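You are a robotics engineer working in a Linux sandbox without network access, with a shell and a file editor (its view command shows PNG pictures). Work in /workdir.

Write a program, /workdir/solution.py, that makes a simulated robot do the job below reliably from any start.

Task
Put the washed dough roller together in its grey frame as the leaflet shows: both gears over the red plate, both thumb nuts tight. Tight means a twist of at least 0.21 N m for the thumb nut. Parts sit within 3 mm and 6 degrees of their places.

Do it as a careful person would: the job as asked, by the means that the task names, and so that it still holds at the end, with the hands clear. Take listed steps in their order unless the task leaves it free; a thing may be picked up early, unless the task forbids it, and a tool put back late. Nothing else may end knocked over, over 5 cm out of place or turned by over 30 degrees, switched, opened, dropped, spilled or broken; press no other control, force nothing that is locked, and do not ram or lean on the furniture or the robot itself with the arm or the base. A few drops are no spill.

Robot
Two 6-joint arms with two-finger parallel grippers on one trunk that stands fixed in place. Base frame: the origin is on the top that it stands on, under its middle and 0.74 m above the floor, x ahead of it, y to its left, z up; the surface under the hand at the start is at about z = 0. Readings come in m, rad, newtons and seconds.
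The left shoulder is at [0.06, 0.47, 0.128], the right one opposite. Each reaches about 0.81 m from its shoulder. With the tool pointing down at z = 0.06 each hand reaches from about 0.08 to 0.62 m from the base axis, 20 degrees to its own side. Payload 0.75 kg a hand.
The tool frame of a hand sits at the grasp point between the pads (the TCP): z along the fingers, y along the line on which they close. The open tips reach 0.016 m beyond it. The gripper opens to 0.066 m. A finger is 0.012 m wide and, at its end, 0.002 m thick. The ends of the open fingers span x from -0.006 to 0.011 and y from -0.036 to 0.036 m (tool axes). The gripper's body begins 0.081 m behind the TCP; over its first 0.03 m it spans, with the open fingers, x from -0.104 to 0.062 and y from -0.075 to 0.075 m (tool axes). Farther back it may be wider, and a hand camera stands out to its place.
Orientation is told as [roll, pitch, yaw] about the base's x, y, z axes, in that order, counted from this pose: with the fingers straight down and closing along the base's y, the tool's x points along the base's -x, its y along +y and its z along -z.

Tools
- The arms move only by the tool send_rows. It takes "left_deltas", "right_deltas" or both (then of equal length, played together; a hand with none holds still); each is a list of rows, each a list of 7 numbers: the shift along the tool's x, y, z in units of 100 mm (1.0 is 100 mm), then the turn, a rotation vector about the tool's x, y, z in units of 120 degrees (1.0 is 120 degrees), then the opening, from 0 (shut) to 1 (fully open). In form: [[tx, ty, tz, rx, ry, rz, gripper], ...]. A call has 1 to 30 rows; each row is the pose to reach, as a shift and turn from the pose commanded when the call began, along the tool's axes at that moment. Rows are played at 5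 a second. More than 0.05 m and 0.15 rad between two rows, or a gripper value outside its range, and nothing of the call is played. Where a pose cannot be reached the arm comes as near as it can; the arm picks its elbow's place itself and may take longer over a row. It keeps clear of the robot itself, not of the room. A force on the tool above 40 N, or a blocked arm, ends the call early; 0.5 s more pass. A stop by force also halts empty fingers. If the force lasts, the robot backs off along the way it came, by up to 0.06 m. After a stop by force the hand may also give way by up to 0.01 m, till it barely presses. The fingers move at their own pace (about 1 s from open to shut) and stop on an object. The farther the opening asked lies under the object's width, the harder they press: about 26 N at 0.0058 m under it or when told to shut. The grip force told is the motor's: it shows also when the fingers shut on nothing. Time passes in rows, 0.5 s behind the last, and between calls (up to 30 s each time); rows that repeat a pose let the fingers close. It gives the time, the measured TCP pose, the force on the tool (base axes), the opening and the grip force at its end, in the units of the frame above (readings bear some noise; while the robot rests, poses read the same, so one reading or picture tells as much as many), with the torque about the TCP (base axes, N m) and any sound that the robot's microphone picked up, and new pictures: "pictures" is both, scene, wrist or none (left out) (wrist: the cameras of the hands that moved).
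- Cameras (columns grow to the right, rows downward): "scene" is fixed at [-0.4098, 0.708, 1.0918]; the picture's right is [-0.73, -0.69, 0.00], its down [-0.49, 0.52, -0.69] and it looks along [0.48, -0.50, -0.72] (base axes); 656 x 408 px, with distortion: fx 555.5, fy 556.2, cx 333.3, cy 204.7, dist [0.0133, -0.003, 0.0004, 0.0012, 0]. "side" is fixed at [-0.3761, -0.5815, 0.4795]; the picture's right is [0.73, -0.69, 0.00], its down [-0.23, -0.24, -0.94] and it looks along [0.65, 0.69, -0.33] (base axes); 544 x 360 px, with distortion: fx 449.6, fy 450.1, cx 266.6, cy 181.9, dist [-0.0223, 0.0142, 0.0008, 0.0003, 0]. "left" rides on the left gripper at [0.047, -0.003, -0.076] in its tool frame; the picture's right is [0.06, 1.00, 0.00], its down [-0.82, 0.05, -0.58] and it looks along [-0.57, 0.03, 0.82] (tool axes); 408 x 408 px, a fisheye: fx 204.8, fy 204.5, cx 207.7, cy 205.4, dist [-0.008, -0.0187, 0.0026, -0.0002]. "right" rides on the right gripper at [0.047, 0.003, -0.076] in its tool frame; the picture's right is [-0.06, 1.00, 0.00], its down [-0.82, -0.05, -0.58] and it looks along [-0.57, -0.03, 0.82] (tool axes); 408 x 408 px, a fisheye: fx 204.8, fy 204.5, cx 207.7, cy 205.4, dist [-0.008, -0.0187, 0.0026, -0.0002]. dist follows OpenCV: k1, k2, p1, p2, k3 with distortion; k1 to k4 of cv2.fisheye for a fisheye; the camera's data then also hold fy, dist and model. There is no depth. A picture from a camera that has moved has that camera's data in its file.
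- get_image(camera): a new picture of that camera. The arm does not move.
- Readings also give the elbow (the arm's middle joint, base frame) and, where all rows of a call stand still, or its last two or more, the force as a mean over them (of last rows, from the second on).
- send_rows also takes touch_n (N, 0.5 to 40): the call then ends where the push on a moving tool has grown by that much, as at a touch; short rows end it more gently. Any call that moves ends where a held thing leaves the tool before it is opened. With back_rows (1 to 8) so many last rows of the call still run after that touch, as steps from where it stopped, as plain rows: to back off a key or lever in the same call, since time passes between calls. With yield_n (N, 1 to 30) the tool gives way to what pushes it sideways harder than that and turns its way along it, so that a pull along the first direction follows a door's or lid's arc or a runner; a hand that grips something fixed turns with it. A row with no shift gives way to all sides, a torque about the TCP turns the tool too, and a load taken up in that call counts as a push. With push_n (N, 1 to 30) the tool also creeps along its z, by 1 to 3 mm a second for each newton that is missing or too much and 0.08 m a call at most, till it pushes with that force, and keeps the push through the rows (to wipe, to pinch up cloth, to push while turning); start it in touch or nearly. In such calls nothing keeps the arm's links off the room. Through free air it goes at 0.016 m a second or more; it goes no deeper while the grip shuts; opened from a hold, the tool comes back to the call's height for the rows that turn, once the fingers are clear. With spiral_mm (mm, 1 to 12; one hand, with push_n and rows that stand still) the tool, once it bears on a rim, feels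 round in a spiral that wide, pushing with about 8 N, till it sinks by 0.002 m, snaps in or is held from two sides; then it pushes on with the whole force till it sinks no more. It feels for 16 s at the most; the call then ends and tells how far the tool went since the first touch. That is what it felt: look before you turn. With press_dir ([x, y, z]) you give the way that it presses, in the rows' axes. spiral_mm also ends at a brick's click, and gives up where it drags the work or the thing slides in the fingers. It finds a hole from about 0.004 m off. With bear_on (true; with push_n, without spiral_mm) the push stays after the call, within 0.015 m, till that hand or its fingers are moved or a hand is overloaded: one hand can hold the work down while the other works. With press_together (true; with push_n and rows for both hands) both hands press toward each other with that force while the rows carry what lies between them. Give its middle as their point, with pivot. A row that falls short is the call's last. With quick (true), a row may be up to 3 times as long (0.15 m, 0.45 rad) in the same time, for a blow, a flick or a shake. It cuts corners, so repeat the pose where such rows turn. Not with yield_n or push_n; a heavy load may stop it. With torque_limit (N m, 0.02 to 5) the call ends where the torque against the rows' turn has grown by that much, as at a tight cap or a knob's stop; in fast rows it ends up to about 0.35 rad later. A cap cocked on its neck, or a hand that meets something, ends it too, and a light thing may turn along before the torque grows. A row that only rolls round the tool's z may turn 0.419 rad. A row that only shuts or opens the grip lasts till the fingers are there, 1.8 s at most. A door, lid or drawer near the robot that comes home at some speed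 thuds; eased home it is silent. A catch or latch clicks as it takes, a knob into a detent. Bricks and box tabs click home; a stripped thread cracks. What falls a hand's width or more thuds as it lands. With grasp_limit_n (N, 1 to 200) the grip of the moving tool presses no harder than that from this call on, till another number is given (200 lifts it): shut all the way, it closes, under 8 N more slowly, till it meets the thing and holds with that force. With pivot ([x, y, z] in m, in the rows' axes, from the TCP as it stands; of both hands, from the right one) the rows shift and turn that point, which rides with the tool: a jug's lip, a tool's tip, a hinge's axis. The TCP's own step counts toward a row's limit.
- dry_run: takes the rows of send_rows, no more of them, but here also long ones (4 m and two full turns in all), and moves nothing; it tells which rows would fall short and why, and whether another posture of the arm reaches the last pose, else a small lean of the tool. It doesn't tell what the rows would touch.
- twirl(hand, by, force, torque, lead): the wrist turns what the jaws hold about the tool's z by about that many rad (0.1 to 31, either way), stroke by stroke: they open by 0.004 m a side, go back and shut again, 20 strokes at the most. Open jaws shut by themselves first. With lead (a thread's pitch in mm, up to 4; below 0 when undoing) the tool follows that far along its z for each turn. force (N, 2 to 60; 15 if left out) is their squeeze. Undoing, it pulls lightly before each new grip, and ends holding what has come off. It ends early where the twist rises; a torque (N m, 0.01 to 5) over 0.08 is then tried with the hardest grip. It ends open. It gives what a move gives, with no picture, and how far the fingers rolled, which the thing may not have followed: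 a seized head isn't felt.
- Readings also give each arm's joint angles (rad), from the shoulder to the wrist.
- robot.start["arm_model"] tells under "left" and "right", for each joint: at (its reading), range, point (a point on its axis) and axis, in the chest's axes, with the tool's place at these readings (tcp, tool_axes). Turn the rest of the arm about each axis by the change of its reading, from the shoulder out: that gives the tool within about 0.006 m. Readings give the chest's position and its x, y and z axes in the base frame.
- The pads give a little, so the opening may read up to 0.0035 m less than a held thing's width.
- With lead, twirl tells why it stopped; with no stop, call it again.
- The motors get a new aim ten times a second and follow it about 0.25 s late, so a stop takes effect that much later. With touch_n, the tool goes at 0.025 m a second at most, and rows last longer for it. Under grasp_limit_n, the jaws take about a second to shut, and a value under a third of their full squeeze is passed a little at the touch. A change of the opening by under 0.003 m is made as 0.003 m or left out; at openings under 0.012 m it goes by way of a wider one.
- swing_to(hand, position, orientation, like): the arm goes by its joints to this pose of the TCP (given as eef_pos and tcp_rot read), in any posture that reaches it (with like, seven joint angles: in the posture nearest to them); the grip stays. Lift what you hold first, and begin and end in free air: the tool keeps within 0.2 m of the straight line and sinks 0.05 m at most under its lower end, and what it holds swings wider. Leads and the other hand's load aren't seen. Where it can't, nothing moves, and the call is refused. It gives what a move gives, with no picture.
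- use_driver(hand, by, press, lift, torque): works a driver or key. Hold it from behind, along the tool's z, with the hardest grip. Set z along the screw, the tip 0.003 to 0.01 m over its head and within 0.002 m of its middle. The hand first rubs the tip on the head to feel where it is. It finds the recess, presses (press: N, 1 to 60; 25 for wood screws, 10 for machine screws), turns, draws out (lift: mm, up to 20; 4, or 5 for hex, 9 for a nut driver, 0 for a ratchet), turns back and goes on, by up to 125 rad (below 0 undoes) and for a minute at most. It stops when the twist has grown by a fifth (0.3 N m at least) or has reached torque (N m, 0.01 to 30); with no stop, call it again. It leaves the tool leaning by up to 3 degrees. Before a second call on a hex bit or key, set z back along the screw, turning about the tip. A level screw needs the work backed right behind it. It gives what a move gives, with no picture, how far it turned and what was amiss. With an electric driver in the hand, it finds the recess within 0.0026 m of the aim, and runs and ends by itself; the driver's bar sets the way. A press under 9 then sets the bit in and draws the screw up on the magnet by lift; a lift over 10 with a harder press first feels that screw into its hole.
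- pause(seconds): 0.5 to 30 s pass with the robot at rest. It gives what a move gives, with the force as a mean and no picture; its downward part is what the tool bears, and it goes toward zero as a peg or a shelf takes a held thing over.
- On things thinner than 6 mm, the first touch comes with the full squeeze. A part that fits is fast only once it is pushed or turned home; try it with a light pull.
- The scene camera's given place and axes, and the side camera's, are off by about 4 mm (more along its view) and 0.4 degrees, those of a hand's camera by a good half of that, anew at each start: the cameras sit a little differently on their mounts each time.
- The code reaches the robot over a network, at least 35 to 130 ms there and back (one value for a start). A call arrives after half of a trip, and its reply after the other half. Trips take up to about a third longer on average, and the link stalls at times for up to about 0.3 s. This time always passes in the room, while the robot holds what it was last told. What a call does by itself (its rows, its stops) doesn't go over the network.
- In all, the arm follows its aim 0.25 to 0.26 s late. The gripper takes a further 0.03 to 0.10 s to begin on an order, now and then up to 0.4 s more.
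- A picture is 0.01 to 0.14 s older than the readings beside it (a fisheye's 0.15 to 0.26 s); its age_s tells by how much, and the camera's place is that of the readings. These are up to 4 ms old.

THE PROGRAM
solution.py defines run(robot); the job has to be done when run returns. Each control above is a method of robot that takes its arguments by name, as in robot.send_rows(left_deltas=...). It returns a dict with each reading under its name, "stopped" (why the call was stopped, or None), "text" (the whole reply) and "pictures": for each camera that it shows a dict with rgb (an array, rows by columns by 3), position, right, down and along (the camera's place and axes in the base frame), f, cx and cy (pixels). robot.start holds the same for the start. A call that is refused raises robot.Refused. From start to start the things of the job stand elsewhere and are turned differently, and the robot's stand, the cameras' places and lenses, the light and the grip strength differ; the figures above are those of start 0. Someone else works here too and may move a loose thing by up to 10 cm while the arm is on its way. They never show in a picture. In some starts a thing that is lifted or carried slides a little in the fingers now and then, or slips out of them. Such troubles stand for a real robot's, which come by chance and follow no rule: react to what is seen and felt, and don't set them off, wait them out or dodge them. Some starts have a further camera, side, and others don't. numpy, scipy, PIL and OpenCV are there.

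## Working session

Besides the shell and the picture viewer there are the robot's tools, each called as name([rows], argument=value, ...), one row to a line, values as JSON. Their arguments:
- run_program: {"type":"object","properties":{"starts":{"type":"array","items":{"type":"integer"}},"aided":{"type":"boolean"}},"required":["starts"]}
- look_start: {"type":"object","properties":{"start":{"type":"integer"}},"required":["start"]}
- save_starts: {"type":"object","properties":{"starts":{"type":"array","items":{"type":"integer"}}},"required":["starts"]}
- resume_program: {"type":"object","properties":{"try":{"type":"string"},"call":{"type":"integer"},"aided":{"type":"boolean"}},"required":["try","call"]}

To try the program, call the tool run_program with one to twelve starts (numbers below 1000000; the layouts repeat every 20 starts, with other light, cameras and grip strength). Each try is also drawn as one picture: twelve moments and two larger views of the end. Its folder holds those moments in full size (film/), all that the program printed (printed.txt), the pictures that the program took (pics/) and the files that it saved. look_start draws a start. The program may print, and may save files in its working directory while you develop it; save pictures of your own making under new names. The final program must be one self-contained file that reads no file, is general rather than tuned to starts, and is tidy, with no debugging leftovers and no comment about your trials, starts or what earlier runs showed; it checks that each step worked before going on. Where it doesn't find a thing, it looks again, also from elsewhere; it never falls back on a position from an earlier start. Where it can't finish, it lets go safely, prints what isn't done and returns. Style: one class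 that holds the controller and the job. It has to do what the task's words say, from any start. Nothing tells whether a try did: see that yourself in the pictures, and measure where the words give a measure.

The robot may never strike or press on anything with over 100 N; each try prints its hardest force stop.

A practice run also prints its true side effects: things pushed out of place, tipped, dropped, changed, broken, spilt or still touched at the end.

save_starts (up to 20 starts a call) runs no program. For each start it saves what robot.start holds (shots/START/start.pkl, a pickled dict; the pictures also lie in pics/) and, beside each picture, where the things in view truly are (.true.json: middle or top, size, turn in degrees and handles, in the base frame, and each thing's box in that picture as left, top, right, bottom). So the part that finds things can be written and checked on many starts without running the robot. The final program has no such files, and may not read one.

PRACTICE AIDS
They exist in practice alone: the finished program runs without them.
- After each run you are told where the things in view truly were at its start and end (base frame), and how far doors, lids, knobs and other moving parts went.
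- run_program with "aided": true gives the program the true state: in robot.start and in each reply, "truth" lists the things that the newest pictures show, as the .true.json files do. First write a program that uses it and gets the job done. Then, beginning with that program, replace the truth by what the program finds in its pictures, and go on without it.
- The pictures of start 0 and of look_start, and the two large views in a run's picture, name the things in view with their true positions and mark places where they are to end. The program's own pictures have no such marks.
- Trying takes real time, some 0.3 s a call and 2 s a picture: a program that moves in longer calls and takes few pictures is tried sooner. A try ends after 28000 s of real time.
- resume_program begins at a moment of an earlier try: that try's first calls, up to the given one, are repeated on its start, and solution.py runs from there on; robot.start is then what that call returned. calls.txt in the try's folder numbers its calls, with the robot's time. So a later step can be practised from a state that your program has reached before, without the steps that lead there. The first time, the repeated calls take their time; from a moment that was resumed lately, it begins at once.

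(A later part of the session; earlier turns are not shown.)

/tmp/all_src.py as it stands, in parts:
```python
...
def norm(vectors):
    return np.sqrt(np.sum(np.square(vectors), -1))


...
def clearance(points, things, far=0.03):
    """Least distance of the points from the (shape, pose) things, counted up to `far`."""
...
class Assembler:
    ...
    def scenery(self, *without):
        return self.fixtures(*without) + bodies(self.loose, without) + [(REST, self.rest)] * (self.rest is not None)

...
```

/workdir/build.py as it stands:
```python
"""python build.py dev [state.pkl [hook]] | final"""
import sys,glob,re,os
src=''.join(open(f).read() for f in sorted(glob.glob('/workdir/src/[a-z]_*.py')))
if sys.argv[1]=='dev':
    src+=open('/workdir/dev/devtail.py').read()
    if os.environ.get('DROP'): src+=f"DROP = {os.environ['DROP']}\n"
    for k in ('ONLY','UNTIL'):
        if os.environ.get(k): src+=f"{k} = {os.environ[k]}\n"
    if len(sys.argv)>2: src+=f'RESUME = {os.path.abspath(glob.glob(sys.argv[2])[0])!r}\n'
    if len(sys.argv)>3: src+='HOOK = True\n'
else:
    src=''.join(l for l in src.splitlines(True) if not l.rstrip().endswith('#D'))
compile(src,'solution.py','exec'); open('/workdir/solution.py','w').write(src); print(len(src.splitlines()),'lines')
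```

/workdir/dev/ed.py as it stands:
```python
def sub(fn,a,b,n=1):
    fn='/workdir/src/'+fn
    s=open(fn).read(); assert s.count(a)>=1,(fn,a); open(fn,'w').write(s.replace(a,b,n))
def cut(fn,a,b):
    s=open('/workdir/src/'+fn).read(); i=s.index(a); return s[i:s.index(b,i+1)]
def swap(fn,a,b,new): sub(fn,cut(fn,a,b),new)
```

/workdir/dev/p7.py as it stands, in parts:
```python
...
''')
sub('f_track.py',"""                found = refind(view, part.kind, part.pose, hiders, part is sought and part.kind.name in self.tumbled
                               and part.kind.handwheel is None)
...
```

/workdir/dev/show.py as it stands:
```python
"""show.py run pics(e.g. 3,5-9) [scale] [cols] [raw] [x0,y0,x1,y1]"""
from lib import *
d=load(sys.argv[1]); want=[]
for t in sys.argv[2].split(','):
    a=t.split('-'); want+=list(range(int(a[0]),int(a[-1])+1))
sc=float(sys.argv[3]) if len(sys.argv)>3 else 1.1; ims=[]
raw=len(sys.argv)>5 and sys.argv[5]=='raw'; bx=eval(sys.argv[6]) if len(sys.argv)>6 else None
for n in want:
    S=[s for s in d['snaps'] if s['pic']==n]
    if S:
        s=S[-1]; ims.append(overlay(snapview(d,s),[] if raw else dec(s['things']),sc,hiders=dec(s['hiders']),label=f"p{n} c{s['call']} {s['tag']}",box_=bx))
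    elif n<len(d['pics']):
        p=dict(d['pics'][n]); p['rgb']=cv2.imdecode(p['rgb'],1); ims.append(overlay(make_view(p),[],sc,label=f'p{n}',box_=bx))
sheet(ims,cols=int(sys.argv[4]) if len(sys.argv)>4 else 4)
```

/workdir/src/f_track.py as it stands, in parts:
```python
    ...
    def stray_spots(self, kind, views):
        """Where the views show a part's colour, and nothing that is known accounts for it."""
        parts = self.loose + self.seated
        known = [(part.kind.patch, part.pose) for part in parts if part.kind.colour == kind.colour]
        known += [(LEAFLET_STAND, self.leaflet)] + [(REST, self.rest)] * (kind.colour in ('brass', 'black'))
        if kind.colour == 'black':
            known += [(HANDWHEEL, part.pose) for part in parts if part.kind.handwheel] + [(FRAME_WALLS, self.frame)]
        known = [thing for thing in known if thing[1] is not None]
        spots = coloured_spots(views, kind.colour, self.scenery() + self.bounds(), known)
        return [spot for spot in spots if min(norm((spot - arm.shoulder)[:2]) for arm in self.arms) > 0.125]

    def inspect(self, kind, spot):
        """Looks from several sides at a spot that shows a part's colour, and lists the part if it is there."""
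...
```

View /workdir/start0/pics/000_scene.png

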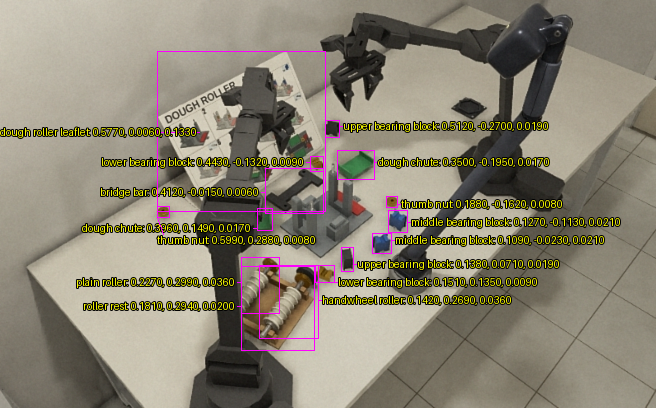

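```bash
cd /workdir/dev; cat cases.py | head -60; cat t41.py; python show.py 019_start4 68-72 1.0 3 raw
```

```text
"""locate cases out of runs: (run, kind, spot, views, hiders, true middles)"""
from lib import *
def cases(pattern):
    for f in sorted(glob.glob(f'/workdir/runs/{pattern}/dev.pkl')):
        r=f.split('/')[-2]; d=load(r)
        lines=[l for l in open(f.replace('dev.pkl','log.txt')) if '! inspect' in l]
        for l in lines:
            call=int(l.split()[0]); kind=[k for k in STEPS if 'inspect '+k.name in l][0]
            spot=np.array([float(x) for x in l.split('[')[1].split(']')[0].split()])*MM
            S=[s for s in d['snaps'] if s['tag']=='inspect' and s['call']==call]
            gi=[x for n,k,x in d['log'] if n=='get_image']
            T=[t for s in S for t in gi[s['pic']-1].get('truth') or [] if t['name']==kind.name]
            yield Bunch(run=r,call=call,kind=kind,spot=spot,views=[snapview(d,s) for s in S],hiders=dec(S[0]['hiders']),truth=np.unique([t['centre'] for t in T],axis=0),line=l)
if __name__=='__main__':
    for c in cases(sys.argv[1]): print(c.run,c.line[:140].strip(),c.truth*1e3)
from cases import *
rng=np.random.default_rng(1); n=int(sys.argv[2]) if len(sys.argv)>2 else 1
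for c in cases(sys.argv[1]):
    for k in range(n):
        t=time.time(); sc,pose=locate(c.views,c.kind,c.spot+rng.normal(0,2e-3,3)*(k>0),c.hiders)
        e=None if pose is None or not len(c.truth) else min((apply(pose,c.kind.shape.centre)-t_ for t_ in c.truth),key=norm)*1e3
        print(c.run,c.call,c.kind.name[:8],len(c.views),'%.2f'%sc,e,None if pose is None else pose[2,:3],'%.0fs'%(time.time()-t),flush=True)Traceback (most recent call last):
  File "/workdir/dev/show.py", line 3, in <module>
    d=load(sys.argv[1]); want=[]
  File "/workdir/dev/lib.py", line 34, in load
    d=pickle.load(open(rundir(r)+'/dev.pkl','rb')); d['pics']=[None]+[next(iter(x['pictures'].values())) for n,k,x in d['log'] if n=='get_image']; return d
                  ~~~~^^^^^^^^^^^^^^^^^^^^^^^^^^^
FileNotFoundError: [Errno 2] No such file or directory: '/workdir/runs/019_start4/dev.pkl'
```

View /workdir/v/a.png

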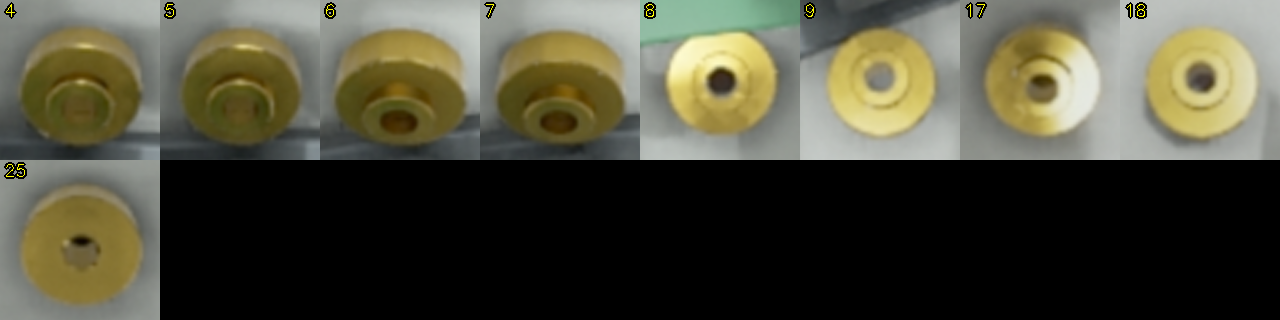

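```bash
cd /workdir/runs/019_start4; ls | head -30; ls pics | wc -l; ls pics | head -5; tail -3 log.txt | cut -c1-200; tail -3 calls.txt | cut -c1-200
```

```text
calls.txt
film.png
log.txt
printed.txt
solution.py
state_102_plan.pkl
state_112_set_in.pkl
state_133_plan.pkl
state_147_set_in.pkl
state_157_plan.pkl
state_170_set_in.pkl
state_181_plan.pkl
state_194_set_in.pkl
state_214_plan.pkl
state_227_set_in.pkl
state_239_plan.pkl
state_254_slip.pkl
state_284_search.pkl
state_359_search.pkl
state_383_plan.pkl
state_40_plan.pkl
state_411_search.pkl
state_484_search.pkl
state_505_plan.pkl
state_52_set_in.pkl
state_534_search.pkl
state_562_search.pkl
state_582_plan.pkl
state_611_search.pkl
state_631_plan.pkl
0
816 p289! inspect upper bearing block [ 290.4 50.3 43.5] 4 0.51 (([ 291.1, 47. , 48.1]), ([ 0.1, -0.2, 1. ]))
816 p289NO PLAN upper bearing block 1 [0] [13]
816 p289GIVE UP no upper bearing block was found that a hand can take
816 1966.2 s get_image
817 1990.0 s send_rows
818 1991.3 s send_rowsls: cannot access 'pics': No such file or directory
ls: cannot access 'pics': No such file or directory
```

View /workdir/runs/019_start4/film.png

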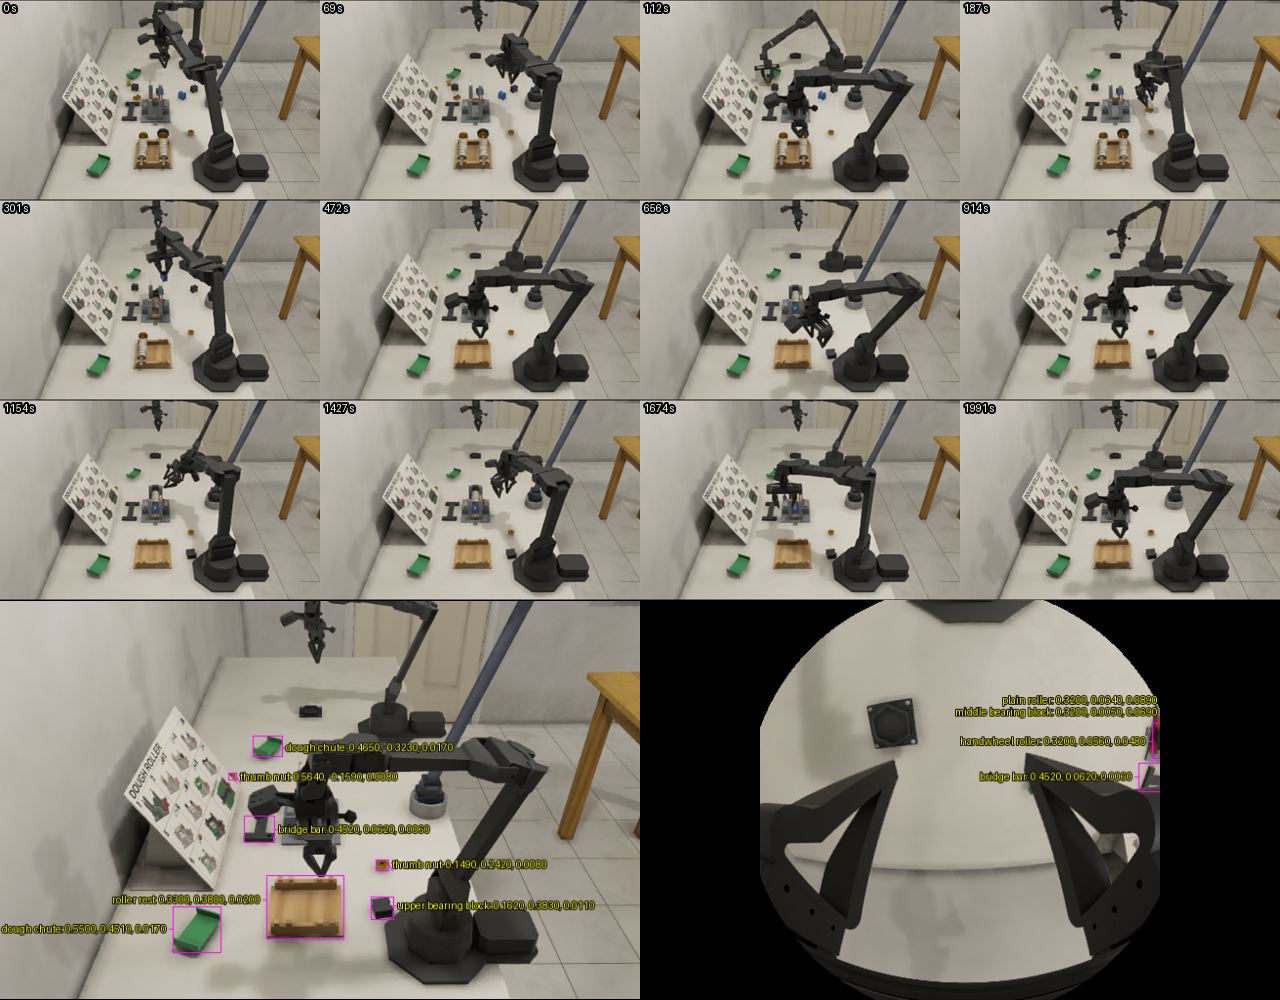

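```bash
cd /workdir/dev; python - <<'E'
from ed import *
sub('f_track.py',"""        return [spot for spot in spots if min(norm((spot - arm.shoulder)[:2]) for arm in self.arms) > 0.125]
""","""        return [spot for spot in spots if min(norm((spot - arm.shoulder)[:2]) for arm in self.arms) > 0.125
                and clearance(spot[None], self.scenery(), spot[2]) < kind.shape.radius + 0.01]
""")
sub('f_track.py','''"""Where the views show a part's colour, and nothing that is known accounts for it."""''','''"""Where a part could lie and the views show its colour, with nothing known to account for that."""''')
E
cd /workdir; python build.py dev; df -h /workdir | tail -1; du -sh runs
```

```text
2321 lines
/dev/vda        252G  4.2G   77G   6% /
2.7G	runs
```

run_program(starts=[124,125,126,127,128,129,130,131,132,133,134,135])

```text
start 124: the program ran to its end; ended at 1292 s after 707 calls; force stops 0; side effects: none; picture: runs/026_start124/film.png
truly, at the start (base frame, m): lower bearing block middle [0.488, -0.216, 0.009], turned -167.0 degrees; lower bearing block middle [0.428, -0.063, 0.009], turned 136.0 degrees; middle bearing block middle [0.298, -0.106, 0.021], turned 111.0 degrees; middle bearing block middle [0.171, -0.063, 0.021], turned 45.0 degrees; upper bearing block middle [0.095, -0.135, 0.019], turned -59.0 degrees; upper bearing block middle [0.446, -0.156, 0.019], turned -102.0 degrees; handwheel roller middle [0.283, 0.366, 0.036], turned -90.0 degrees; plain roller middle [0.373, 0.375, 0.036], turned -90.0 degrees; dough chute middle [0.55, 0.451, 0.017], turned 69.0 degrees; dough chute middle [0.465, -0.323, 0.017], turned -117.0 degrees; bridge bar middle [0.452, 0.062, 0.006], turned -92.0 degrees; thumb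 nut middle [0.149, 0.242, 0.008], turned -83.0 degrees; thumb nut middle [0.564, -0.159, 0.008], turned -35.0 degrees; dough roller leaflet middle [0.631, 0.105, 0.133], turned -91.0 degrees; roller rest middle [0.327, 0.381, 0.02], turned -90.0 degrees
truly, at the end (base frame, m): lower bearing block middle [0.32, 0.005, 0.039], turned 90.0 degrees; lower bearing block middle [0.32, 0.135, 0.039], turned -90.0 degrees; middle bearing block middle [0.32, 0.005, 0.069], turned 90.0 degrees; middle bearing block middle [0.32, 0.135, 0.069], turned -90.0 degrees; upper bearing block middle [0.32, 0.135, 0.108], turned 90.0 degrees; upper bearing block middle [0.32, 0.005, 0.108], turned -90.0 degrees; handwheel roller middle [0.319, 0.056, 0.048], turned -90.0 degrees; plain roller middle [0.32, 0.063, 0.089], turned -90.0 degrees; dough chute middle [0.267, 0.07, 0.063], turned 90.0 degrees; dough chute middle [0.373, 0.07, 0.063], turned 90.0 degrees; bridge bar middle [0.321, 0.069, 0.134], turned -90.0 degrees; thumb nut middle [0.293, 0.135, 0.148], turned -91.0 degrees; thumb nut middle [0.347, 0.005, 0.148], turned -19.0 degrees; roller rest middle [0.329, 0.381, 0.02], turned -90.0 degrees
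calls 707 pics 103 cpu 116

start 125: the program ran to its end; ended at 1239 s after 722 calls; force stops 0; side effects: none; picture: runs/026_start125/film.png
truly, at the start (base frame, m): lower bearing block middle [0.23, -0.327, 0.009], turned 158.0 degrees; lower bearing block middle [0.464, -0.49, 0.009], turned -113.0 degrees; middle bearing block middle [0.463, -0.402, 0.021], turned -66.0 degrees; middle bearing block middle [0.194, -0.188, 0.021], turned -125.0 degrees; upper bearing block middle [0.552, -0.362, 0.019], turned -59.0 degrees; upper bearing block middle [0.373, -0.406, 0.019], turned 140.0 degrees; handwheel roller middle [0.163, 0.159, 0.036], turned -89.0 degrees; plain roller middle [0.253, 0.168, 0.036], turned -89.0 degrees; dough chute middle [0.516, 0.231, 0.017], turned -38.0 degrees; dough chute middle [0.369, -0.302, 0.017], turned 163.0 degrees; bridge bar middle [0.461, -0.034, 0.006], turned -89.0 degrees; thumb nut middle [0.461, 0.139, 0.008], turned 4.0 degrees; thumb nut middle [0.133, -0.287, 0.008], turned -146.0 degrees; roller rest middle [0.207, 0.174, 0.02], turned -89.0 degrees
truly, at the end (base frame, m): lower bearing block middle [0.32, -0.015, 0.039], turned 90.0 degrees; lower bearing block middle [0.32, -0.145, 0.039], turned 90.0 degrees; middle bearing block middle [0.32, -0.145, 0.069], turned -90.0 degrees; middle bearing block middle [0.32, -0.015, 0.069], turned -90.0 degrees; upper bearing block middle [0.32, -0.015, 0.108], turned -90.0 degrees; upper bearing block middle [0.32, -0.145, 0.108], turned -90.0 degrees; handwheel roller middle [0.32, -0.095, 0.048], turned -90.0 degrees; plain roller middle [0.321, -0.087, 0.089], turned -90.0 degrees; dough chute middle [0.267, -0.08, 0.063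], turned -90.0 degrees; dough chute middle [0.373, -0.08, 0.063], turned -90.0 degrees; bridge bar middle [0.32, -0.079, 0.134], turned -90.0 degrees; thumb nut middle [0.293, -0.015, 0.148], turned 42.0 degrees; thumb nut middle [0.347, -0.145, 0.148], turned 18.0 degrees; roller rest middle [0.208, 0.174, 0.02], turned -89.0 degrees
calls 722 pics 84 cpu 108

start 126: the program ran to its end; ended at 1080 s after 652 calls; force stops 0; side effects: none; picture: runs/026_start126/film.png
truly, at the start (base frame, m): lower bearing block middle [0.545, -0.216, 0.009], turned -102.0 degrees; lower bearing block middle [0.429, -0.181, 0.009], turned -144.0 degrees; middle bearing block middle [0.29, -0.11, 0.021], turned 128.0 degrees; middle bearing block middle [0.16, 0.083, 0.021], turned -41.0 degrees; upper bearing block middle [0.214, -0.084, 0.019], turned 46.0 degrees; upper bearing block middle [0.55, -0.297, 0.019], turned 37.0 degrees; handwheel roller middle [0.269, 0.346, 0.036], turned -68.0 degrees; plain roller middle [0.349, 0.388, 0.036], turned -68.0 degrees; dough chute middle [0.522, 0.35, 0.017], turned 115.0 degrees; dough chute middle [0.277, -0.217, 0.017], turned 71.0 degrees; bridge bar middle [0.458, 0.164, 0.006], turned -102.0 degrees; thumb nut middle [0.504, 0.489, 0.008], turned 16.0 degrees; thumb nut middle [0.368, -0.214, 0.008], turned -148.0 degrees; dough roller leaflet middle [0.634, 0.07, 0.133], turned -90.0 degrees; roller rest middle [0.305, 0.376, 0.02], turned -68.0 degrees
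truly, at the end (base frame, m): lower bearing block middle [0.32, 0.005, 0.039], turned -90.0 degrees; lower bearing block middle [0.32, 0.135, 0.039], turned -90.0 degrees; middle bearing block middle [0.32, 0.005, 0.069], turned 90.0 degrees; middle bearing block middle [0.32, 0.135, 0.069], turned 90.0 degrees; upper bearing block middle [0.32, 0.135, 0.108], turned 90.0 degrees; upper bearing block middle [0.32, 0.005, 0.108], turned 90.0 degrees; handwheel roller middle [0.32, 0.055, 0.048], turned -90.0 degrees; plain roller middle [0.32, 0.064, 0.089], turned -90.0 degrees; dough chute middle [0.373, 0.07, 0.063], turned 90.0 degrees; dough chute middle [0.267, 0.07, 0.063], turned -90.0 degrees; bridge bar middle [0.321, 0.069, 0.134], turned 90.0 degrees; thumb nut middle [0.293, 0.135, 0.148], turned 20.0 degrees; thumb nut middle [0.347, 0.005, 0.148], turned -95.0 degrees; roller rest middle [0.305, 0.377, 0.02], turned -68.0 degrees
calls 652 pics 79 cpu 81

start 127: the program ran to its end; ended at 1181 s after 685 calls; force stops 0; side effects: none; picture: runs/026_start127/film.png
truly, at the start (base frame, m): lower bearing block middle [0.199, 0.103, 0.009], turned 121.0 degrees; lower bearing block middle [0.173, -0.054, 0.009], turned 27.0 degrees; middle bearing block middle [0.415, -0.209, 0.021], turned -71.0 degrees; middle bearing block middle [0.431, -0.352, 0.021], turned 172.0 degrees; upper bearing block middle [0.358, 0.147, 0.019], turned 25.0 degrees; upper bearing block middle [0.635, -0.249, 0.019], turned 36.0 degrees; handwheel roller middle [0.329, 0.341, 0.036], turned -126.0 degrees; plain roller middle [0.407, 0.295, 0.036], turned -126.0 degrees; dough chute middle [0.448, 0.14, 0.017], turned 180.0 degrees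; dough chute middle [0.318, -0.298, 0.017], turned -77.0 degrees; bridge bar middle [0.456, 0.018, 0.006], turned -87.0 degrees; thumb nut middle [0.58, 0.316, 0.008], turned 82.0 degrees; thumb nut middle [0.2, -0.141, 0.008], turned 66.0 degrees; roller rest middle [0.374, 0.327, 0.02], turned -126.0 degrees; dough roller leaflet middle [0.62, 0.026, 0.133], turned -90.0 degrees
truly, at the end (base frame, m): lower bearing block middle [0.32, 0.085, 0.039], turned -90.0 degrees; lower bearing block middle [0.32, -0.045, 0.039], turned -90.0 degrees; middle bearing block middle [0.32, 0.085, 0.069], turned 90.0 degrees; middle bearing block middle [0.32, -0.045, 0.069], turned -90.0 degrees; upper bearing block middle [0.32, 0.085, 0.108], turned 89.0 degrees; upper bearing block middle [0.32, -0.045, 0.108], turned -91.0 degrees; handwheel roller middle [0.32, 0.005, 0.048], turned -90.0 degrees; plain roller middle [0.32, 0.013, 0.089], turned -90.0 degrees; dough chute middle [0.373, 0.02, 0.063], turned 90.0 degrees; dough chute middle [0.267, 0.02, 0.063], turned 90.0 degrees; bridge bar middle [0.32, 0.02, 0.134], turned -90.0 degrees; thumb nut middle [0.293, 0.085, 0.148], turned 12.0 degrees; thumb nut middle [0.347, -0.045, 0.148], turned -125.0 degrees; roller rest middle [0.374, 0.327, 0.02], turned -126.0 degrees
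calls 685 pics 85 cpu 104

start 128: the program ran to its end; ended at 1072 s after 641 calls; force stops 0; side effects: none; picture: runs/026_start128/film.png
truly, at the start (base frame, m): lower bearing block middle [0.139, 0.046, 0.009], turned -167.0 degrees; lower bearing block middle [0.468, -0.159, 0.009], turned 42.0 degrees; middle bearing block middle [0.229, -0.169, 0.021], turned 134.0 degrees; middle bearing block middle [0.346, -0.26, 0.021], turned -160.0 degrees; upper bearing block middle [0.394, -0.096, 0.019], turned 97.0 degrees; upper bearing block middle [0.191, 0.017, 0.019], turned -179.0 degrees; handwheel roller middle [0.305, 0.352, 0.036], turned -72.0 degrees; plain roller middle [0.388, 0.388, 0.036], turned -72.0 degrees; dough chute middle [0.194, 0.219, 0.017], turned 94.0 degrees; dough chute middle [0.447, -0.301, 0.017], turned -177.0 degrees; bridge bar middle [0.466, 0.063, 0.006], turned -92.0 degrees; thumb nut middle [0.456, 0.243, 0.008], turned 27.0 degrees; thumb nut middle [0.348, -0.202, 0.008], turned 90.0 degrees; dough roller leaflet middle [0.628, 0.054, 0.133], turned -88.0 degrees; roller rest middle [0.343, 0.38, 0.02], turned -72.0 degrees
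truly, at the end (base frame, m): lower bearing block middle [0.32, 0.135, 0.039], turned 90.0 degrees; lower bearing block middle [0.32, 0.005, 0.039], turned -90.0 degrees; middle bearing block middle [0.32, 0.135, 0.069], turned 90.0 degrees; middle bearing block middle [0.32, 0.005, 0.069], turned -90.0 degrees; upper bearing block middle [0.32, 0.005, 0.108], turned -90.0 degrees; upper bearing block middle [0.32, 0.135, 0.108], turned -90.0 degrees; handwheel roller middle [0.32, 0.055, 0.048], turned -90.0 degrees; plain roller middle [0.32, 0.064, 0.089], turned -90.0 degrees; dough chute middle [0.373, 0.07, 0.063], turned 90.0 degrees; dough chute middle [0.267, 0.07, 0.063], turned 90.0 degrees; bridge bar middle [0.32, 0.071, 0.134], turned -90.0 degrees; thumb nut middle [0.293, 0.135, 0.148], turned 16.0 degrees; thumb nut middle [0.347, 0.005, 0.148], turned -4.0 degrees; roller rest middle [0.343, 0.379, 0.02], turned -72.0 degrees
calls 641 pics 83 cpu 101

start 129: the program ran to its end; ended at 1126 s after 663 calls; force stops 0; side effects: none; picture: runs/026_start129/film.png
truly, at the start (base frame, m): lower bearing block middle [0.119, -0.212, 0.009], turned 95.0 degrees; lower bearing block middle [0.299, -0.304, 0.009], turned 21.0 degrees; middle bearing block middle [0.223, -0.173, 0.021], turned 72.0 degrees; middle bearing block middle [0.146, -0.143, 0.021], turned -176.0 degrees; upper bearing block middle [0.36, -0.308, 0.019], turned 4.0 degrees; upper bearing block middle [0.228, -0.255, 0.019], turned -116.0 degrees; handwheel roller middle [0.202, 0.317, 0.036], turned -94.0 degrees; plain roller middle [0.292, 0.319, 0.036], turned -94.0 degrees; dough chute middle [0.392, 0.162, 0.017], turned -104.0 degrees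; dough chute middle [0.374, -0.159, 0.017], turned -71.0 degrees; bridge bar middle [0.432, -0.012, 0.006], turned -90.0 degrees; thumb nut middle [0.037, 0.097, 0.008], turned 14.0 degrees; thumb nut middle [0.435, -0.342, 0.008], turned -102.0 degrees; roller rest middle [0.247, 0.328, 0.02], turned -94.0 degrees; dough roller leaflet middle [0.584, 0.02, 0.133], turned -90.0 degrees
truly, at the end (base frame, m): lower bearing block middle [0.27, 0.085, 0.039], turned 90.0 degrees; lower bearing block middle [0.27, -0.045, 0.039], turned 90.0 degrees; middle bearing block middle [0.27, -0.045, 0.069], turned 90.0 degrees; middle bearing block middle [0.27, 0.085, 0.069], turned 90.0 degrees; upper bearing block middle [0.27, 0.085, 0.108], turned -90.0 degrees; upper bearing block middle [0.27, -0.045, 0.108], turned 90.0 degrees; handwheel roller middle [0.27, 0.005, 0.048], turned -90.0 degrees; plain roller middle [0.27, 0.014, 0.089], turned -90.0 degrees; dough chute middle [0.217, 0.02, 0.063], turned -90.0 degrees; dough chute middle [0.323, 0.02, 0.063], turned -90.0 degrees; bridge bar middle [0.27, 0.02, 0.134], turned -90.0 degrees; thumb nut middle [0.243, 0.085, 0.148], turned -44.0 degrees; thumb nut middle [0.297, -0.045, 0.148], turned 96.0 degrees; roller rest middle [0.248, 0.328, 0.02], turned -94.0 degrees
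calls 663 pics 83 cpu 107

start 130: the program ran to its end; ended at 1106 s after 657 calls; force stops 0; side effects: none; picture: runs/026_start130/film.png
truly, at the start (base frame, m): lower bearing block middle [0.337, -0.301, 0.009], turned -164.0 degrees; lower bearing block middle [0.4, -0.471, 0.009], turned -160.0 degrees; middle bearing block middle [0.233, -0.293, 0.021], turned -39.0 degrees; middle bearing block middle [0.068, -0.192, 0.021], turned -66.0 degrees; upper bearing block middle [0.133, -0.164, 0.019], turned -7.0 degrees; upper bearing block middle [0.112, -0.036, 0.019], turned 26.0 degrees; handwheel roller middle [0.149, 0.138, 0.036], turned -89.0 degrees; plain roller middle [0.239, 0.148, 0.036], turned -89.0 degrees; dough chute middle [0.355, 0.185, 0.017], turned -64.0 degrees; dough chute middle [0.491, -0.442, 0.017], turned -65.0 degrees; bridge bar middle [0.419, -0.087, 0.006], turned -90.0 degrees; thumb nut middle [0.451, 0.276, 0.008], turned -143.0 degrees; thumb nut middle [0.063, -0.124, 0.008], turned -13.0 degrees; dough roller leaflet middle [0.582, -0.087, 0.133], turned -90.0 degrees
truly, at the end (base frame, m): lower bearing block middle [0.27, -0.015, 0.039], turned -90.0 degrees; lower bearing block middle [0.27, -0.145, 0.039], turned 90.0 degrees; middle bearing block middle [0.269, -0.145, 0.069], turned -90.0 degrees; middle bearing block middle [0.27, -0.015, 0.069], turned 90.0 degrees; upper bearing block middle [0.269, -0.145, 0.108], turned -90.0 degrees; upper bearing block middle [0.27, -0.015, 0.108], turned -90.0 degrees; handwheel roller middle [0.27, -0.094, 0.048], turned -90.0 degrees; plain roller middle [0.269, -0.086, 0.089], turned -90.0 degrees; dough chute middle [0.217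, -0.08, 0.063], turned -90.0 degrees; dough chute middle [0.323, -0.08, 0.063], turned -90.0 degrees; bridge bar middle [0.271, -0.079, 0.134], turned 90.0 degrees; thumb nut middle [0.243, -0.015, 0.148], turned -121.0 degrees; thumb nut middle [0.297, -0.145, 0.148], turned 155.0 degrees; roller rest middle [0.19, 0.153, 0.02], turned -90.0 degrees
calls 657 pics 81 cpu 89

start 131: the program ran to its end; ended at 1211 s after 695 calls; force stops 0; side effects: none; picture: runs/026_start131/film.png
truly, at the start (base frame, m): lower bearing block middle [0.335, -0.162, 0.009], turned 160.0 degrees; lower bearing block middle [0.207, -0.053, 0.009], turned -154.0 degrees; middle bearing block middle [0.308, -0.241, 0.021], turned -100.0 degrees; middle bearing block middle [0.138, 0.047, 0.021], turned -8.0 degrees; upper bearing block middle [0.25, -0.146, 0.019], turned -101.0 degrees; upper bearing block middle [0.454, -0.094, 0.019], turned 97.0 degrees; handwheel roller middle [0.213, 0.342, 0.036], turned -112.0 degrees; plain roller middle [0.3, 0.316, 0.036], turned -112.0 degrees; dough chute middle [0.408, 0.291, 0.017], turned 93.0 degrees; dough chute middle [0.559, -0.283, 0.017], turned 58.0 degrees; bridge bar middle [0.447, 0.064, 0.006], turned -101.0 degrees; thumb nut middle [0.496, 0.47, 0.008], turned -91.0 degrees; thumb nut middle [0.368, -0.229, 0.008], turned -90.0 degrees; dough roller leaflet middle [0.624, 0.115, 0.133], turned -92.0 degrees; roller rest middle [0.26, 0.339, 0.02], turned -112.0 degrees
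truly, at the end (base frame, m): lower bearing block middle [0.32, 0.005, 0.039], turned 90.0 degrees; lower bearing block middle [0.32, 0.135, 0.039], turned -90.0 degrees; middle bearing block middle [0.32, 0.005, 0.069], turned -90.0 degrees; middle bearing block middle [0.32, 0.135, 0.069], turned 90.0 degrees; upper bearing block middle [0.32, 0.135, 0.108], turned -90.0 degrees; upper bearing block middle [0.32, 0.005, 0.108], turned 90.0 degrees; handwheel roller middle [0.321, 0.056, 0.048], turned -90.0 degrees; plain roller middle [0.32, 0.064, 0.089], turned -90.0 degrees; dough chute middle [0.373, 0.07, 0.063], turned 90.0 degrees; dough chute middle [0.267, 0.07, 0.063], turned 90.0 degrees; bridge bar middle [0.32, 0.07, 0.134], turned -90.0 degrees; thumb nut middle [0.293, 0.135, 0.148], turned -108.0 degrees; thumb nut middle [0.347, 0.005, 0.148], turned 175.0 degrees; roller rest middle [0.26, 0.339, 0.02], turned -112.0 degrees
calls 695 pics 86 cpu 102

start 132: the program ran to its end; ended at 1165 s after 703 calls; force stops 0; side effects: none; picture: runs/026_start132/film.png
truly, at the start (base frame, m): lower bearing block middle [0.442, -0.262, 0.009], turned 43.0 degrees; lower bearing block middle [0.183, -0.155, 0.009], turned 110.0 degrees; middle bearing block middle [0.274, -0.097, 0.021], turned 25.0 degrees; middle bearing block middle [0.306, -0.174, 0.021], turned 124.0 degrees; upper bearing block middle [0.184, 0.094, 0.019], turned -17.0 degrees; upper bearing block middle [0.361, -0.109, 0.019], turned 36.0 degrees; handwheel roller middle [0.244, 0.323, 0.036], turned -56.0 degrees; plain roller middle [0.314, 0.38, 0.036], turned -56.0 degrees; dough chute middle [0.516, 0.423, 0.017], turned -73.0 degrees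; dough chute middle [0.541, -0.318, 0.017], turned -146.0 degrees; bridge bar middle [0.45, 0.276, 0.006], turned -88.0 degrees; thumb nut middle [0.429, 0.436, 0.008], turned 119.0 degrees; thumb nut middle [0.374, -0.185, 0.008], turned -154.0 degrees; roller rest middle [0.273, 0.359, 0.02], turned -56.0 degrees
truly, at the end (base frame, m): lower bearing block middle [0.32, 0.135, 0.039], turned -90.0 degrees; lower bearing block middle [0.32, 0.005, 0.039], turned 90.0 degrees; middle bearing block middle [0.32, 0.135, 0.069], turned -90.0 degrees; middle bearing block middle [0.32, 0.005, 0.069], turned -90.0 degrees; upper bearing block middle [0.32, 0.135, 0.108], turned 90.0 degrees; upper bearing block middle [0.32, 0.005, 0.108], turned -90.0 degrees; handwheel roller middle [0.319, 0.055, 0.048], turned -90.0 degrees; plain roller middle [0.32, 0.064, 0.089], turned -90.0 degrees; dough chute middle [0.373, 0.069, 0.063], turned -90.0 degrees; dough chute middle [0.267, 0.07, 0.063], turned -89.0 degrees; bridge bar middle [0.32, 0.069, 0.134], turned 90.0 degrees; thumb nut middle [0.293, 0.135, 0.148], turned 110.0 degrees; thumb nut middle [0.347, 0.005, 0.148], turned 133.0 degrees; roller rest middle [0.272, 0.359, 0.02], turned -56.0 degrees
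calls 703 pics 87 cpu 93

start 133: the program ran to its end; ended at 1160 s after 674 calls; force stops 0; side effects: none; picture: runs/026_start133/film.png
truly, at the start (base frame, m): lower bearing block middle [0.493, -0.147, 0.009], turned -61.0 degrees; lower bearing block middle [0.331, -0.14, 0.009], turned 125.0 degrees; middle bearing block middle [0.107, -0.228, 0.021], turned -46.0 degrees; middle bearing block middle [0.139, 0.03, 0.021], turned -151.0 degrees; upper bearing block middle [0.406, -0.151, 0.019], turned -33.0 degrees; upper bearing block middle [0.411, -0.227, 0.019], turned -47.0 degrees; handwheel roller middle [0.213, 0.277, 0.036], turned -114.0 degrees; plain roller middle [0.299, 0.248, 0.036], turned -114.0 degrees; dough chute middle [0.422, 0.191, 0.017], turned 88.0 degrees; dough chute middle [0.319, -0.309, 0.017], turned 119.0 degrees; bridge bar middle [0.451, 0.002, 0.006], turned -91.0 degrees; thumb nut middle [0.499, 0.367, 0.008], turned -127.0 degrees; thumb nut middle [0.552, -0.262, 0.008], turned 138.0 degrees; roller rest middle [0.26, 0.272, 0.02], turned -114.0 degrees; dough roller leaflet middle [0.634, 0.02, 0.133], turned -90.0 degrees
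truly, at the end (base frame, m): lower bearing block middle [0.32, -0.045, 0.039], turned -90.0 degrees; lower bearing block middle [0.32, 0.085, 0.039], turned 90.0 degrees; middle bearing block middle [0.32, -0.045, 0.069], turned -90.0 degrees; middle bearing block middle [0.32, 0.085, 0.069], turned -90.0 degrees; upper bearing block middle [0.32, -0.045, 0.108], turned 90.0 degrees; upper bearing block middle [0.32, 0.085, 0.108], turned 90.0 degrees; handwheel roller middle [0.319, 0.005, 0.048], turned -90.0 degrees; plain roller middle [0.32, 0.014, 0.089], turned -90.0 degrees; dough chute middle [0.373, 0.02, 0.063], turned 90.0 degrees; dough chute middle [0.267, 0.02, 0.063], turned -90.0 degrees; bridge bar middle [0.319, 0.02, 0.134], turned -90.0 degrees; thumb nut middle [0.293, 0.085, 0.148], turned -115.0 degrees; thumb nut middle [0.347, -0.045, 0.148], turned -78.0 degrees; roller rest middle [0.26, 0.272, 0.02], turned -114.0 degrees
calls 674 pics 81 cpu 99

start 134: the program ran to its end; ended at 1192 s after 698 calls; force stops 0; side effects: none; picture: runs/026_start134/film.png
truly, at the start (base frame, m): lower bearing block middle [0.384, -0.113, 0.009], turned 56.0 degrees; lower bearing block middle [0.153, -0.071, 0.009], turned -164.0 degrees; middle bearing block middle [0.259, -0.208, 0.021], turned 109.0 degrees; middle bearing block middle [0.259, -0.152, 0.021], turned -100.0 degrees; upper bearing block middle [0.466, -0.29, 0.019], turned 166.0 degrees; upper bearing block middle [0.318, -0.11, 0.019], turned 14.0 degrees; handwheel roller middle [0.204, 0.36, 0.036], turned -100.0 degrees; plain roller middle [0.294, 0.353, 0.036], turned -100.0 degrees; dough chute middle [0.42, 0.469, 0.017], turned 14.0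 degrees; dough chute middle [0.396, -0.196, 0.017], turned -169.0 degrees; bridge bar middle [0.479, -0.001, 0.006], turned -87.0 degrees; thumb nut middle [0.5, 0.31, 0.008], turned 105.0 degrees; thumb nut middle [0.538, -0.252, 0.008], turned 11.0 degrees; roller rest middle [0.25, 0.367, 0.02], turned -100.0 degrees; dough roller leaflet middle [0.634, 0.07, 0.133], turned -90.0 degrees
truly, at the end (base frame, m): lower bearing block middle [0.32, 0.005, 0.039], turned -90.0 degrees; lower bearing block middle [0.32, 0.135, 0.039], turned 90.0 degrees; middle bearing block middle [0.32, 0.005, 0.069], turned 90.0 degrees; middle bearing block middle [0.32, 0.135, 0.069], turned -90.0 degrees; upper bearing block middle [0.32, 0.005, 0.108], turned 90.0 degrees; upper bearing block middle [0.32, 0.135, 0.108], turned 90.0 degrees; handwheel roller middle [0.32, 0.056, 0.048], turned -90.0 degrees; plain roller middle [0.32, 0.064, 0.089], turned -90.0 degrees; dough chute middle [0.373, 0.07, 0.063], turned 90.0 degrees; dough chute middle [0.267, 0.07, 0.063], turned 90.0 degrees; bridge bar middle [0.321, 0.071, 0.134], turned -90.0 degrees; thumb nut middle [0.293, 0.135, 0.148], turned 62.0 degrees; thumb nut middle [0.347, 0.005, 0.148], turned -61.0 degrees; roller rest middle [0.251, 0.366, 0.02], turned -100.0 degrees
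calls 698 pics 81 cpu 96

start 135: the program ran to its end; ended at 1112 s after 642 calls; force stops 0; side effects: none; picture: runs/026_start135/film.png
truly, at the start (base frame, m): lower bearing block middle [0.536, -0.435, 0.009], turned -49.0 degrees; lower bearing block middle [0.186, -0.053, 0.009], turned 94.0 degrees; middle bearing block middle [0.39, 0.13, 0.021], turned -26.0 degrees; middle bearing block middle [0.361, -0.358, 0.021], turned -73.0 degrees; upper bearing block middle [0.552, -0.359, 0.019], turned -111.0 degrees; upper bearing block middle [0.238, -0.25, 0.019], turned 107.0 degrees; handwheel roller middle [0.174, 0.255, 0.036], turned -111.0 degrees; plain roller middle [0.262, 0.232, 0.036], turned -111.0 degrees; dough chute middle [0.402, 0.261, 0.017], turned -31.0 degrees; dough chute middle [0.474, -0.26, 0.017], turned 86.0 degrees; bridge bar middle [0.46, -0.042, 0.006], turned -86.0 degrees; thumb nut middle [0.586, 0.279, 0.008], turned 38.0 degrees; thumb nut middle [0.434, -0.356, 0.008], turned -133.0 degrees; roller rest middle [0.221, 0.253, 0.02], turned -111.0 degrees
truly, at the end (base frame, m): lower bearing block middle [0.32, -0.095, 0.039], turned -90.0 degrees; lower bearing block middle [0.32, 0.035, 0.039], turned -90.0 degrees; middle bearing block middle [0.32, 0.035, 0.069], turned -90.0 degrees; middle bearing block middle [0.32, -0.095, 0.069], turned -90.0 degrees; upper bearing block middle [0.32, -0.095, 0.108], turned 90.0 degrees; upper bearing block middle [0.32, 0.035, 0.108], turned -90.0 degrees; handwheel roller middle [0.319, -0.045, 0.048], turned -90.0 degrees; plain roller middle [0.32, -0.036, 0.089], turned -90.0 degrees; dough chute middle [0.267, -0.03, 0.063], turned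 90.0 degrees; dough chute middle [0.373, -0.03, 0.063], turned -90.0 degrees; bridge bar middle [0.32, -0.031, 0.134], turned -90.0 degrees; thumb nut middle [0.293, 0.035, 0.148], turned 39.0 degrees; thumb nut middle [0.347, -0.095, 0.148], turned 106.0 degrees; roller rest middle [0.221, 0.254, 0.02], turned -111.0 degrees
calls 642 pics 88 cpu 90
```

```bash
cd /workdir; python dev/sum.py 026 10; grep -h screwed runs/026*/log.txt | awk '{print $(NF-6)}' | tr '\n' ' '; cp -r src dev/src_026; ls runs/026_start124 | grep -v state_
```

```text
026_start124
170 p41   entered [ -0.2 -0.4 -79.3 -1.1 0.4 0.1] entry 80.0 <middle bearing>
228 p50   unlist dough chute [ 459.2 -325.9] 0.17 0.0 0.05 <upper bearing>
304 p61 NO PLAN dough chute 0 [] [17] <dough chute>
328 p72   frame 0.0 0.0 [ 0. 0. 0. 0. 0. 0.] <dough chute>
330 p73   frame 0.0 0.0 [ 0. 0. 0. 0. 0. 0.] <dough chute>
350 p82   frame 0.0 0.0 [ 0. 0. 0. 0. 0. 0.] <dough chute>
026_start125
 43 p19   unlist lower bearing block [ 459.5 -495.1] 0.11 0.0 0.03 <lower bearing>
144 p35   check handwheel roller 0.72 0.05 0.61 0.88 [-1.2 0.2 3.1 -0.2 1.1 0.5] <handwheel roller>
187 p44   entered [ -1. -0.3 -75.5 0. 1.1 -0.4] entry 80.0 <middle bearing>
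354 p72   entered [ -0.8 -1.9 -27.5 -1.1 0.5 0.1] entry 28.0 <bridge bar>
369 p73   seated [-0. 0.3 -3.7 -0.5 -0. 0.1] <bridge bar>
386 p77   frame 0.57 0.23 [ 0.1 0.3 4.1 0.2 0.5 0.3] <thumb nut>
557 p77   screwed 0.38 base 0.06 h -2.8 strained 0.3 <thumb nut>
026_start126
 99 p30 ! put aside True False <handwheel roller>
026_start127
152 p35   seated [-0. 0. -5.2 0.1 -0. -0.1] <middle bearing>
157 p36   check middle bearing block 0.72 0.83 0.72 0.71 [ 0. 0.3 5.2 -0.4 0.7 0.2] <middle bearing>
161 p37   check middle bearing block 0.78 0.88 0.78 0.74 [-0.4 0.4 5. -0.2 1.3 -0.3] <middle bearing>
165 p38   check middle bearing block 0.78 0.51 0.63 0.54 [-0.4 0.5 5.2 0.1 1.3 -0.3] <middle bearing>
165 p38 ! rework handwheel roller <middle bearing>
026_start128
148 p35   entered [ -1.5 -1.2 -80.9 -1.2 1.2 -0. ] entry 80.0 <middle bearing>
154 p36   entered [ -0.3 -1.3 -80.4 -0.9 0.9 -0.4] entry 80.0 <middle bearing>
279 p57   seated [-1. 1.1 -2.5 0.4 0.1 0. ] <upper bearing>
026_start129
330 p70   entered [ -0.5 -1.9 -29.7 -1.4 0.7 0.3] entry 28.0 <bridge bar>
339 p71   seated [-0.3 -0.3 -2.4 0. 0. -0.1] <bridge bar>
491 p78   held 0.84 0.91 0.83 [ -3.3 0.7 3.9 0.2 -12.2 0. ] w 28.3 <thumb nut>
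496 p79   entered [ 0.1 0.2 -13.4 0.8 0.1 -0.2] entry 16.0 <thumb nut>
498 p80   held 0.77 0.9 0.82 [ 2.7 0.1 -3.6 -0. 0. -0. ] w 27.2 <thumb nut>
026_start130
 43 p19   close look 0.7 [ 0.4 8.6 0. -0. 0. 3.2] z 0.6 <lower bearing>
130 p33   close look 0.68 [ 2.2 7.2 -0. 0. -0. 1.1] z 0.9 <middle bearing>
157 p38   close look 0.8 [ 7.2 1.8 0. 0. -0. 1.5] z -1.6 <middle bearing>
191 p45   held 0.7 0.53 0.94 [ 3.8 -0. 10. -0.6 -5. -0.6] w 39.2 <plain roller>
260 p56   close look 0.8 [ 9.9 -3.2 0. 0. -0. 1.8] z -0.7 <dough chute>
311 p66   close look 0.66 [ 8.4 10.9 -0. -0. -0. 1.8] z 0.1 <bridge bar>
026_start131
 42 p19   unlist lower bearing block [207.7 -51.1] 0.39 0.07 0.12 <lower bearing>
 42 p19   unlist upper bearing block [ 254. 30.4] 0.41 0.26 0.23 <lower bearing>
 69 p24   unlist lower bearing block [190.9 -0.7] 0.44 0.52 0.28 <lower bearing>
167 p40   seated [-0.3 -0.2 -6.4 -0.1 0.3 -0.1] <middle bearing>
172 p41   check middle bearing block 0.77 0.8 0.77 0.75 [ 0.4 -0.4 5.2 -1.3 0.7 -0.4] <middle bearing>
177 p42   check middle bearing block 0.75 0.85 0.75 0.75 [-0.6 -0.6 5.2 -1.7 1.2 -0.4] <middle bearing>
182 p43   check middle bearing block 0.78 0.52 0.64 0.51 [-0.5 -0.1 5.2 -1. 1.4 -0.6] <middle bearing>
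182 p43 ! rework handwheel roller <middle bearing>
026_start132
283 p58   seated [-0.9 -0.7 -2.6 -0.2 0.2 0.3] <upper bearing>
372 p75   entered [ -1.6 1.4 -12.7 0.9 0.7 0.2] entry 16.0 <thumb nut>
551 p83   entered [ 0.2 -0.1 -15.3 1. 0.6 -0. ] entry 16.0 <thumb nut>
026_start133

026_start134
243 p50   seated [-0.5 -1.3 -2.2 -0. 0.2 0.1] <upper bearing>
310 p62   held 0.83 0.73 0.6 [-1.4 -0.3 3.6 0.9 -1.8 -0.3] w 2.9 <dough chute>
359 p70   entered [ -1.8 0.8 -12.5 0.8 0.7 -0.2] entry 16.0 <thumb nut>
026_start135
 44 p19   close look 0.78 [15.5 -9.8 0. -0. 0. 2.3] z -6.8 <lower bearing>
 72 p25   close look 0.81 [ 7.7 17.2 0. -0. -0. 3. ] z 0.3 <lower bearing>
126 p35   check handwheel roller 0.72 0.03 0.6 0.88 [-1. -0.9 3.1 0. 1.1 -0. ] <handwheel roller>
132 p37   close look 0.81 [13.9 1.6 0. 0. -0. 2.6] z -4.2 <middle bearing>
234 p57   close look 0.59 [11.1 6.6 -0. -0. -0. 1.4] z -2.9 <upper bearing>
306 p71   unlist bridge bar [476.6 -63.6] 0.47 0.61 0.4 <bridge bar>
306 p71 NO PLAN bridge bar 0 [] [16] <bridge bar>
0.315 0.391 0.381 0.329 0.385 0.367 0.557 0.351 0.401 0.357 0.301 0.293 0.474 0.297 0.348 0.335 0.339 0.346 0.296 0.332 0.376 0.335 0.32 0.343 calls.txt
dev.pkl
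film
film.png
log.txt
pics
printed.txt
solution.py
```

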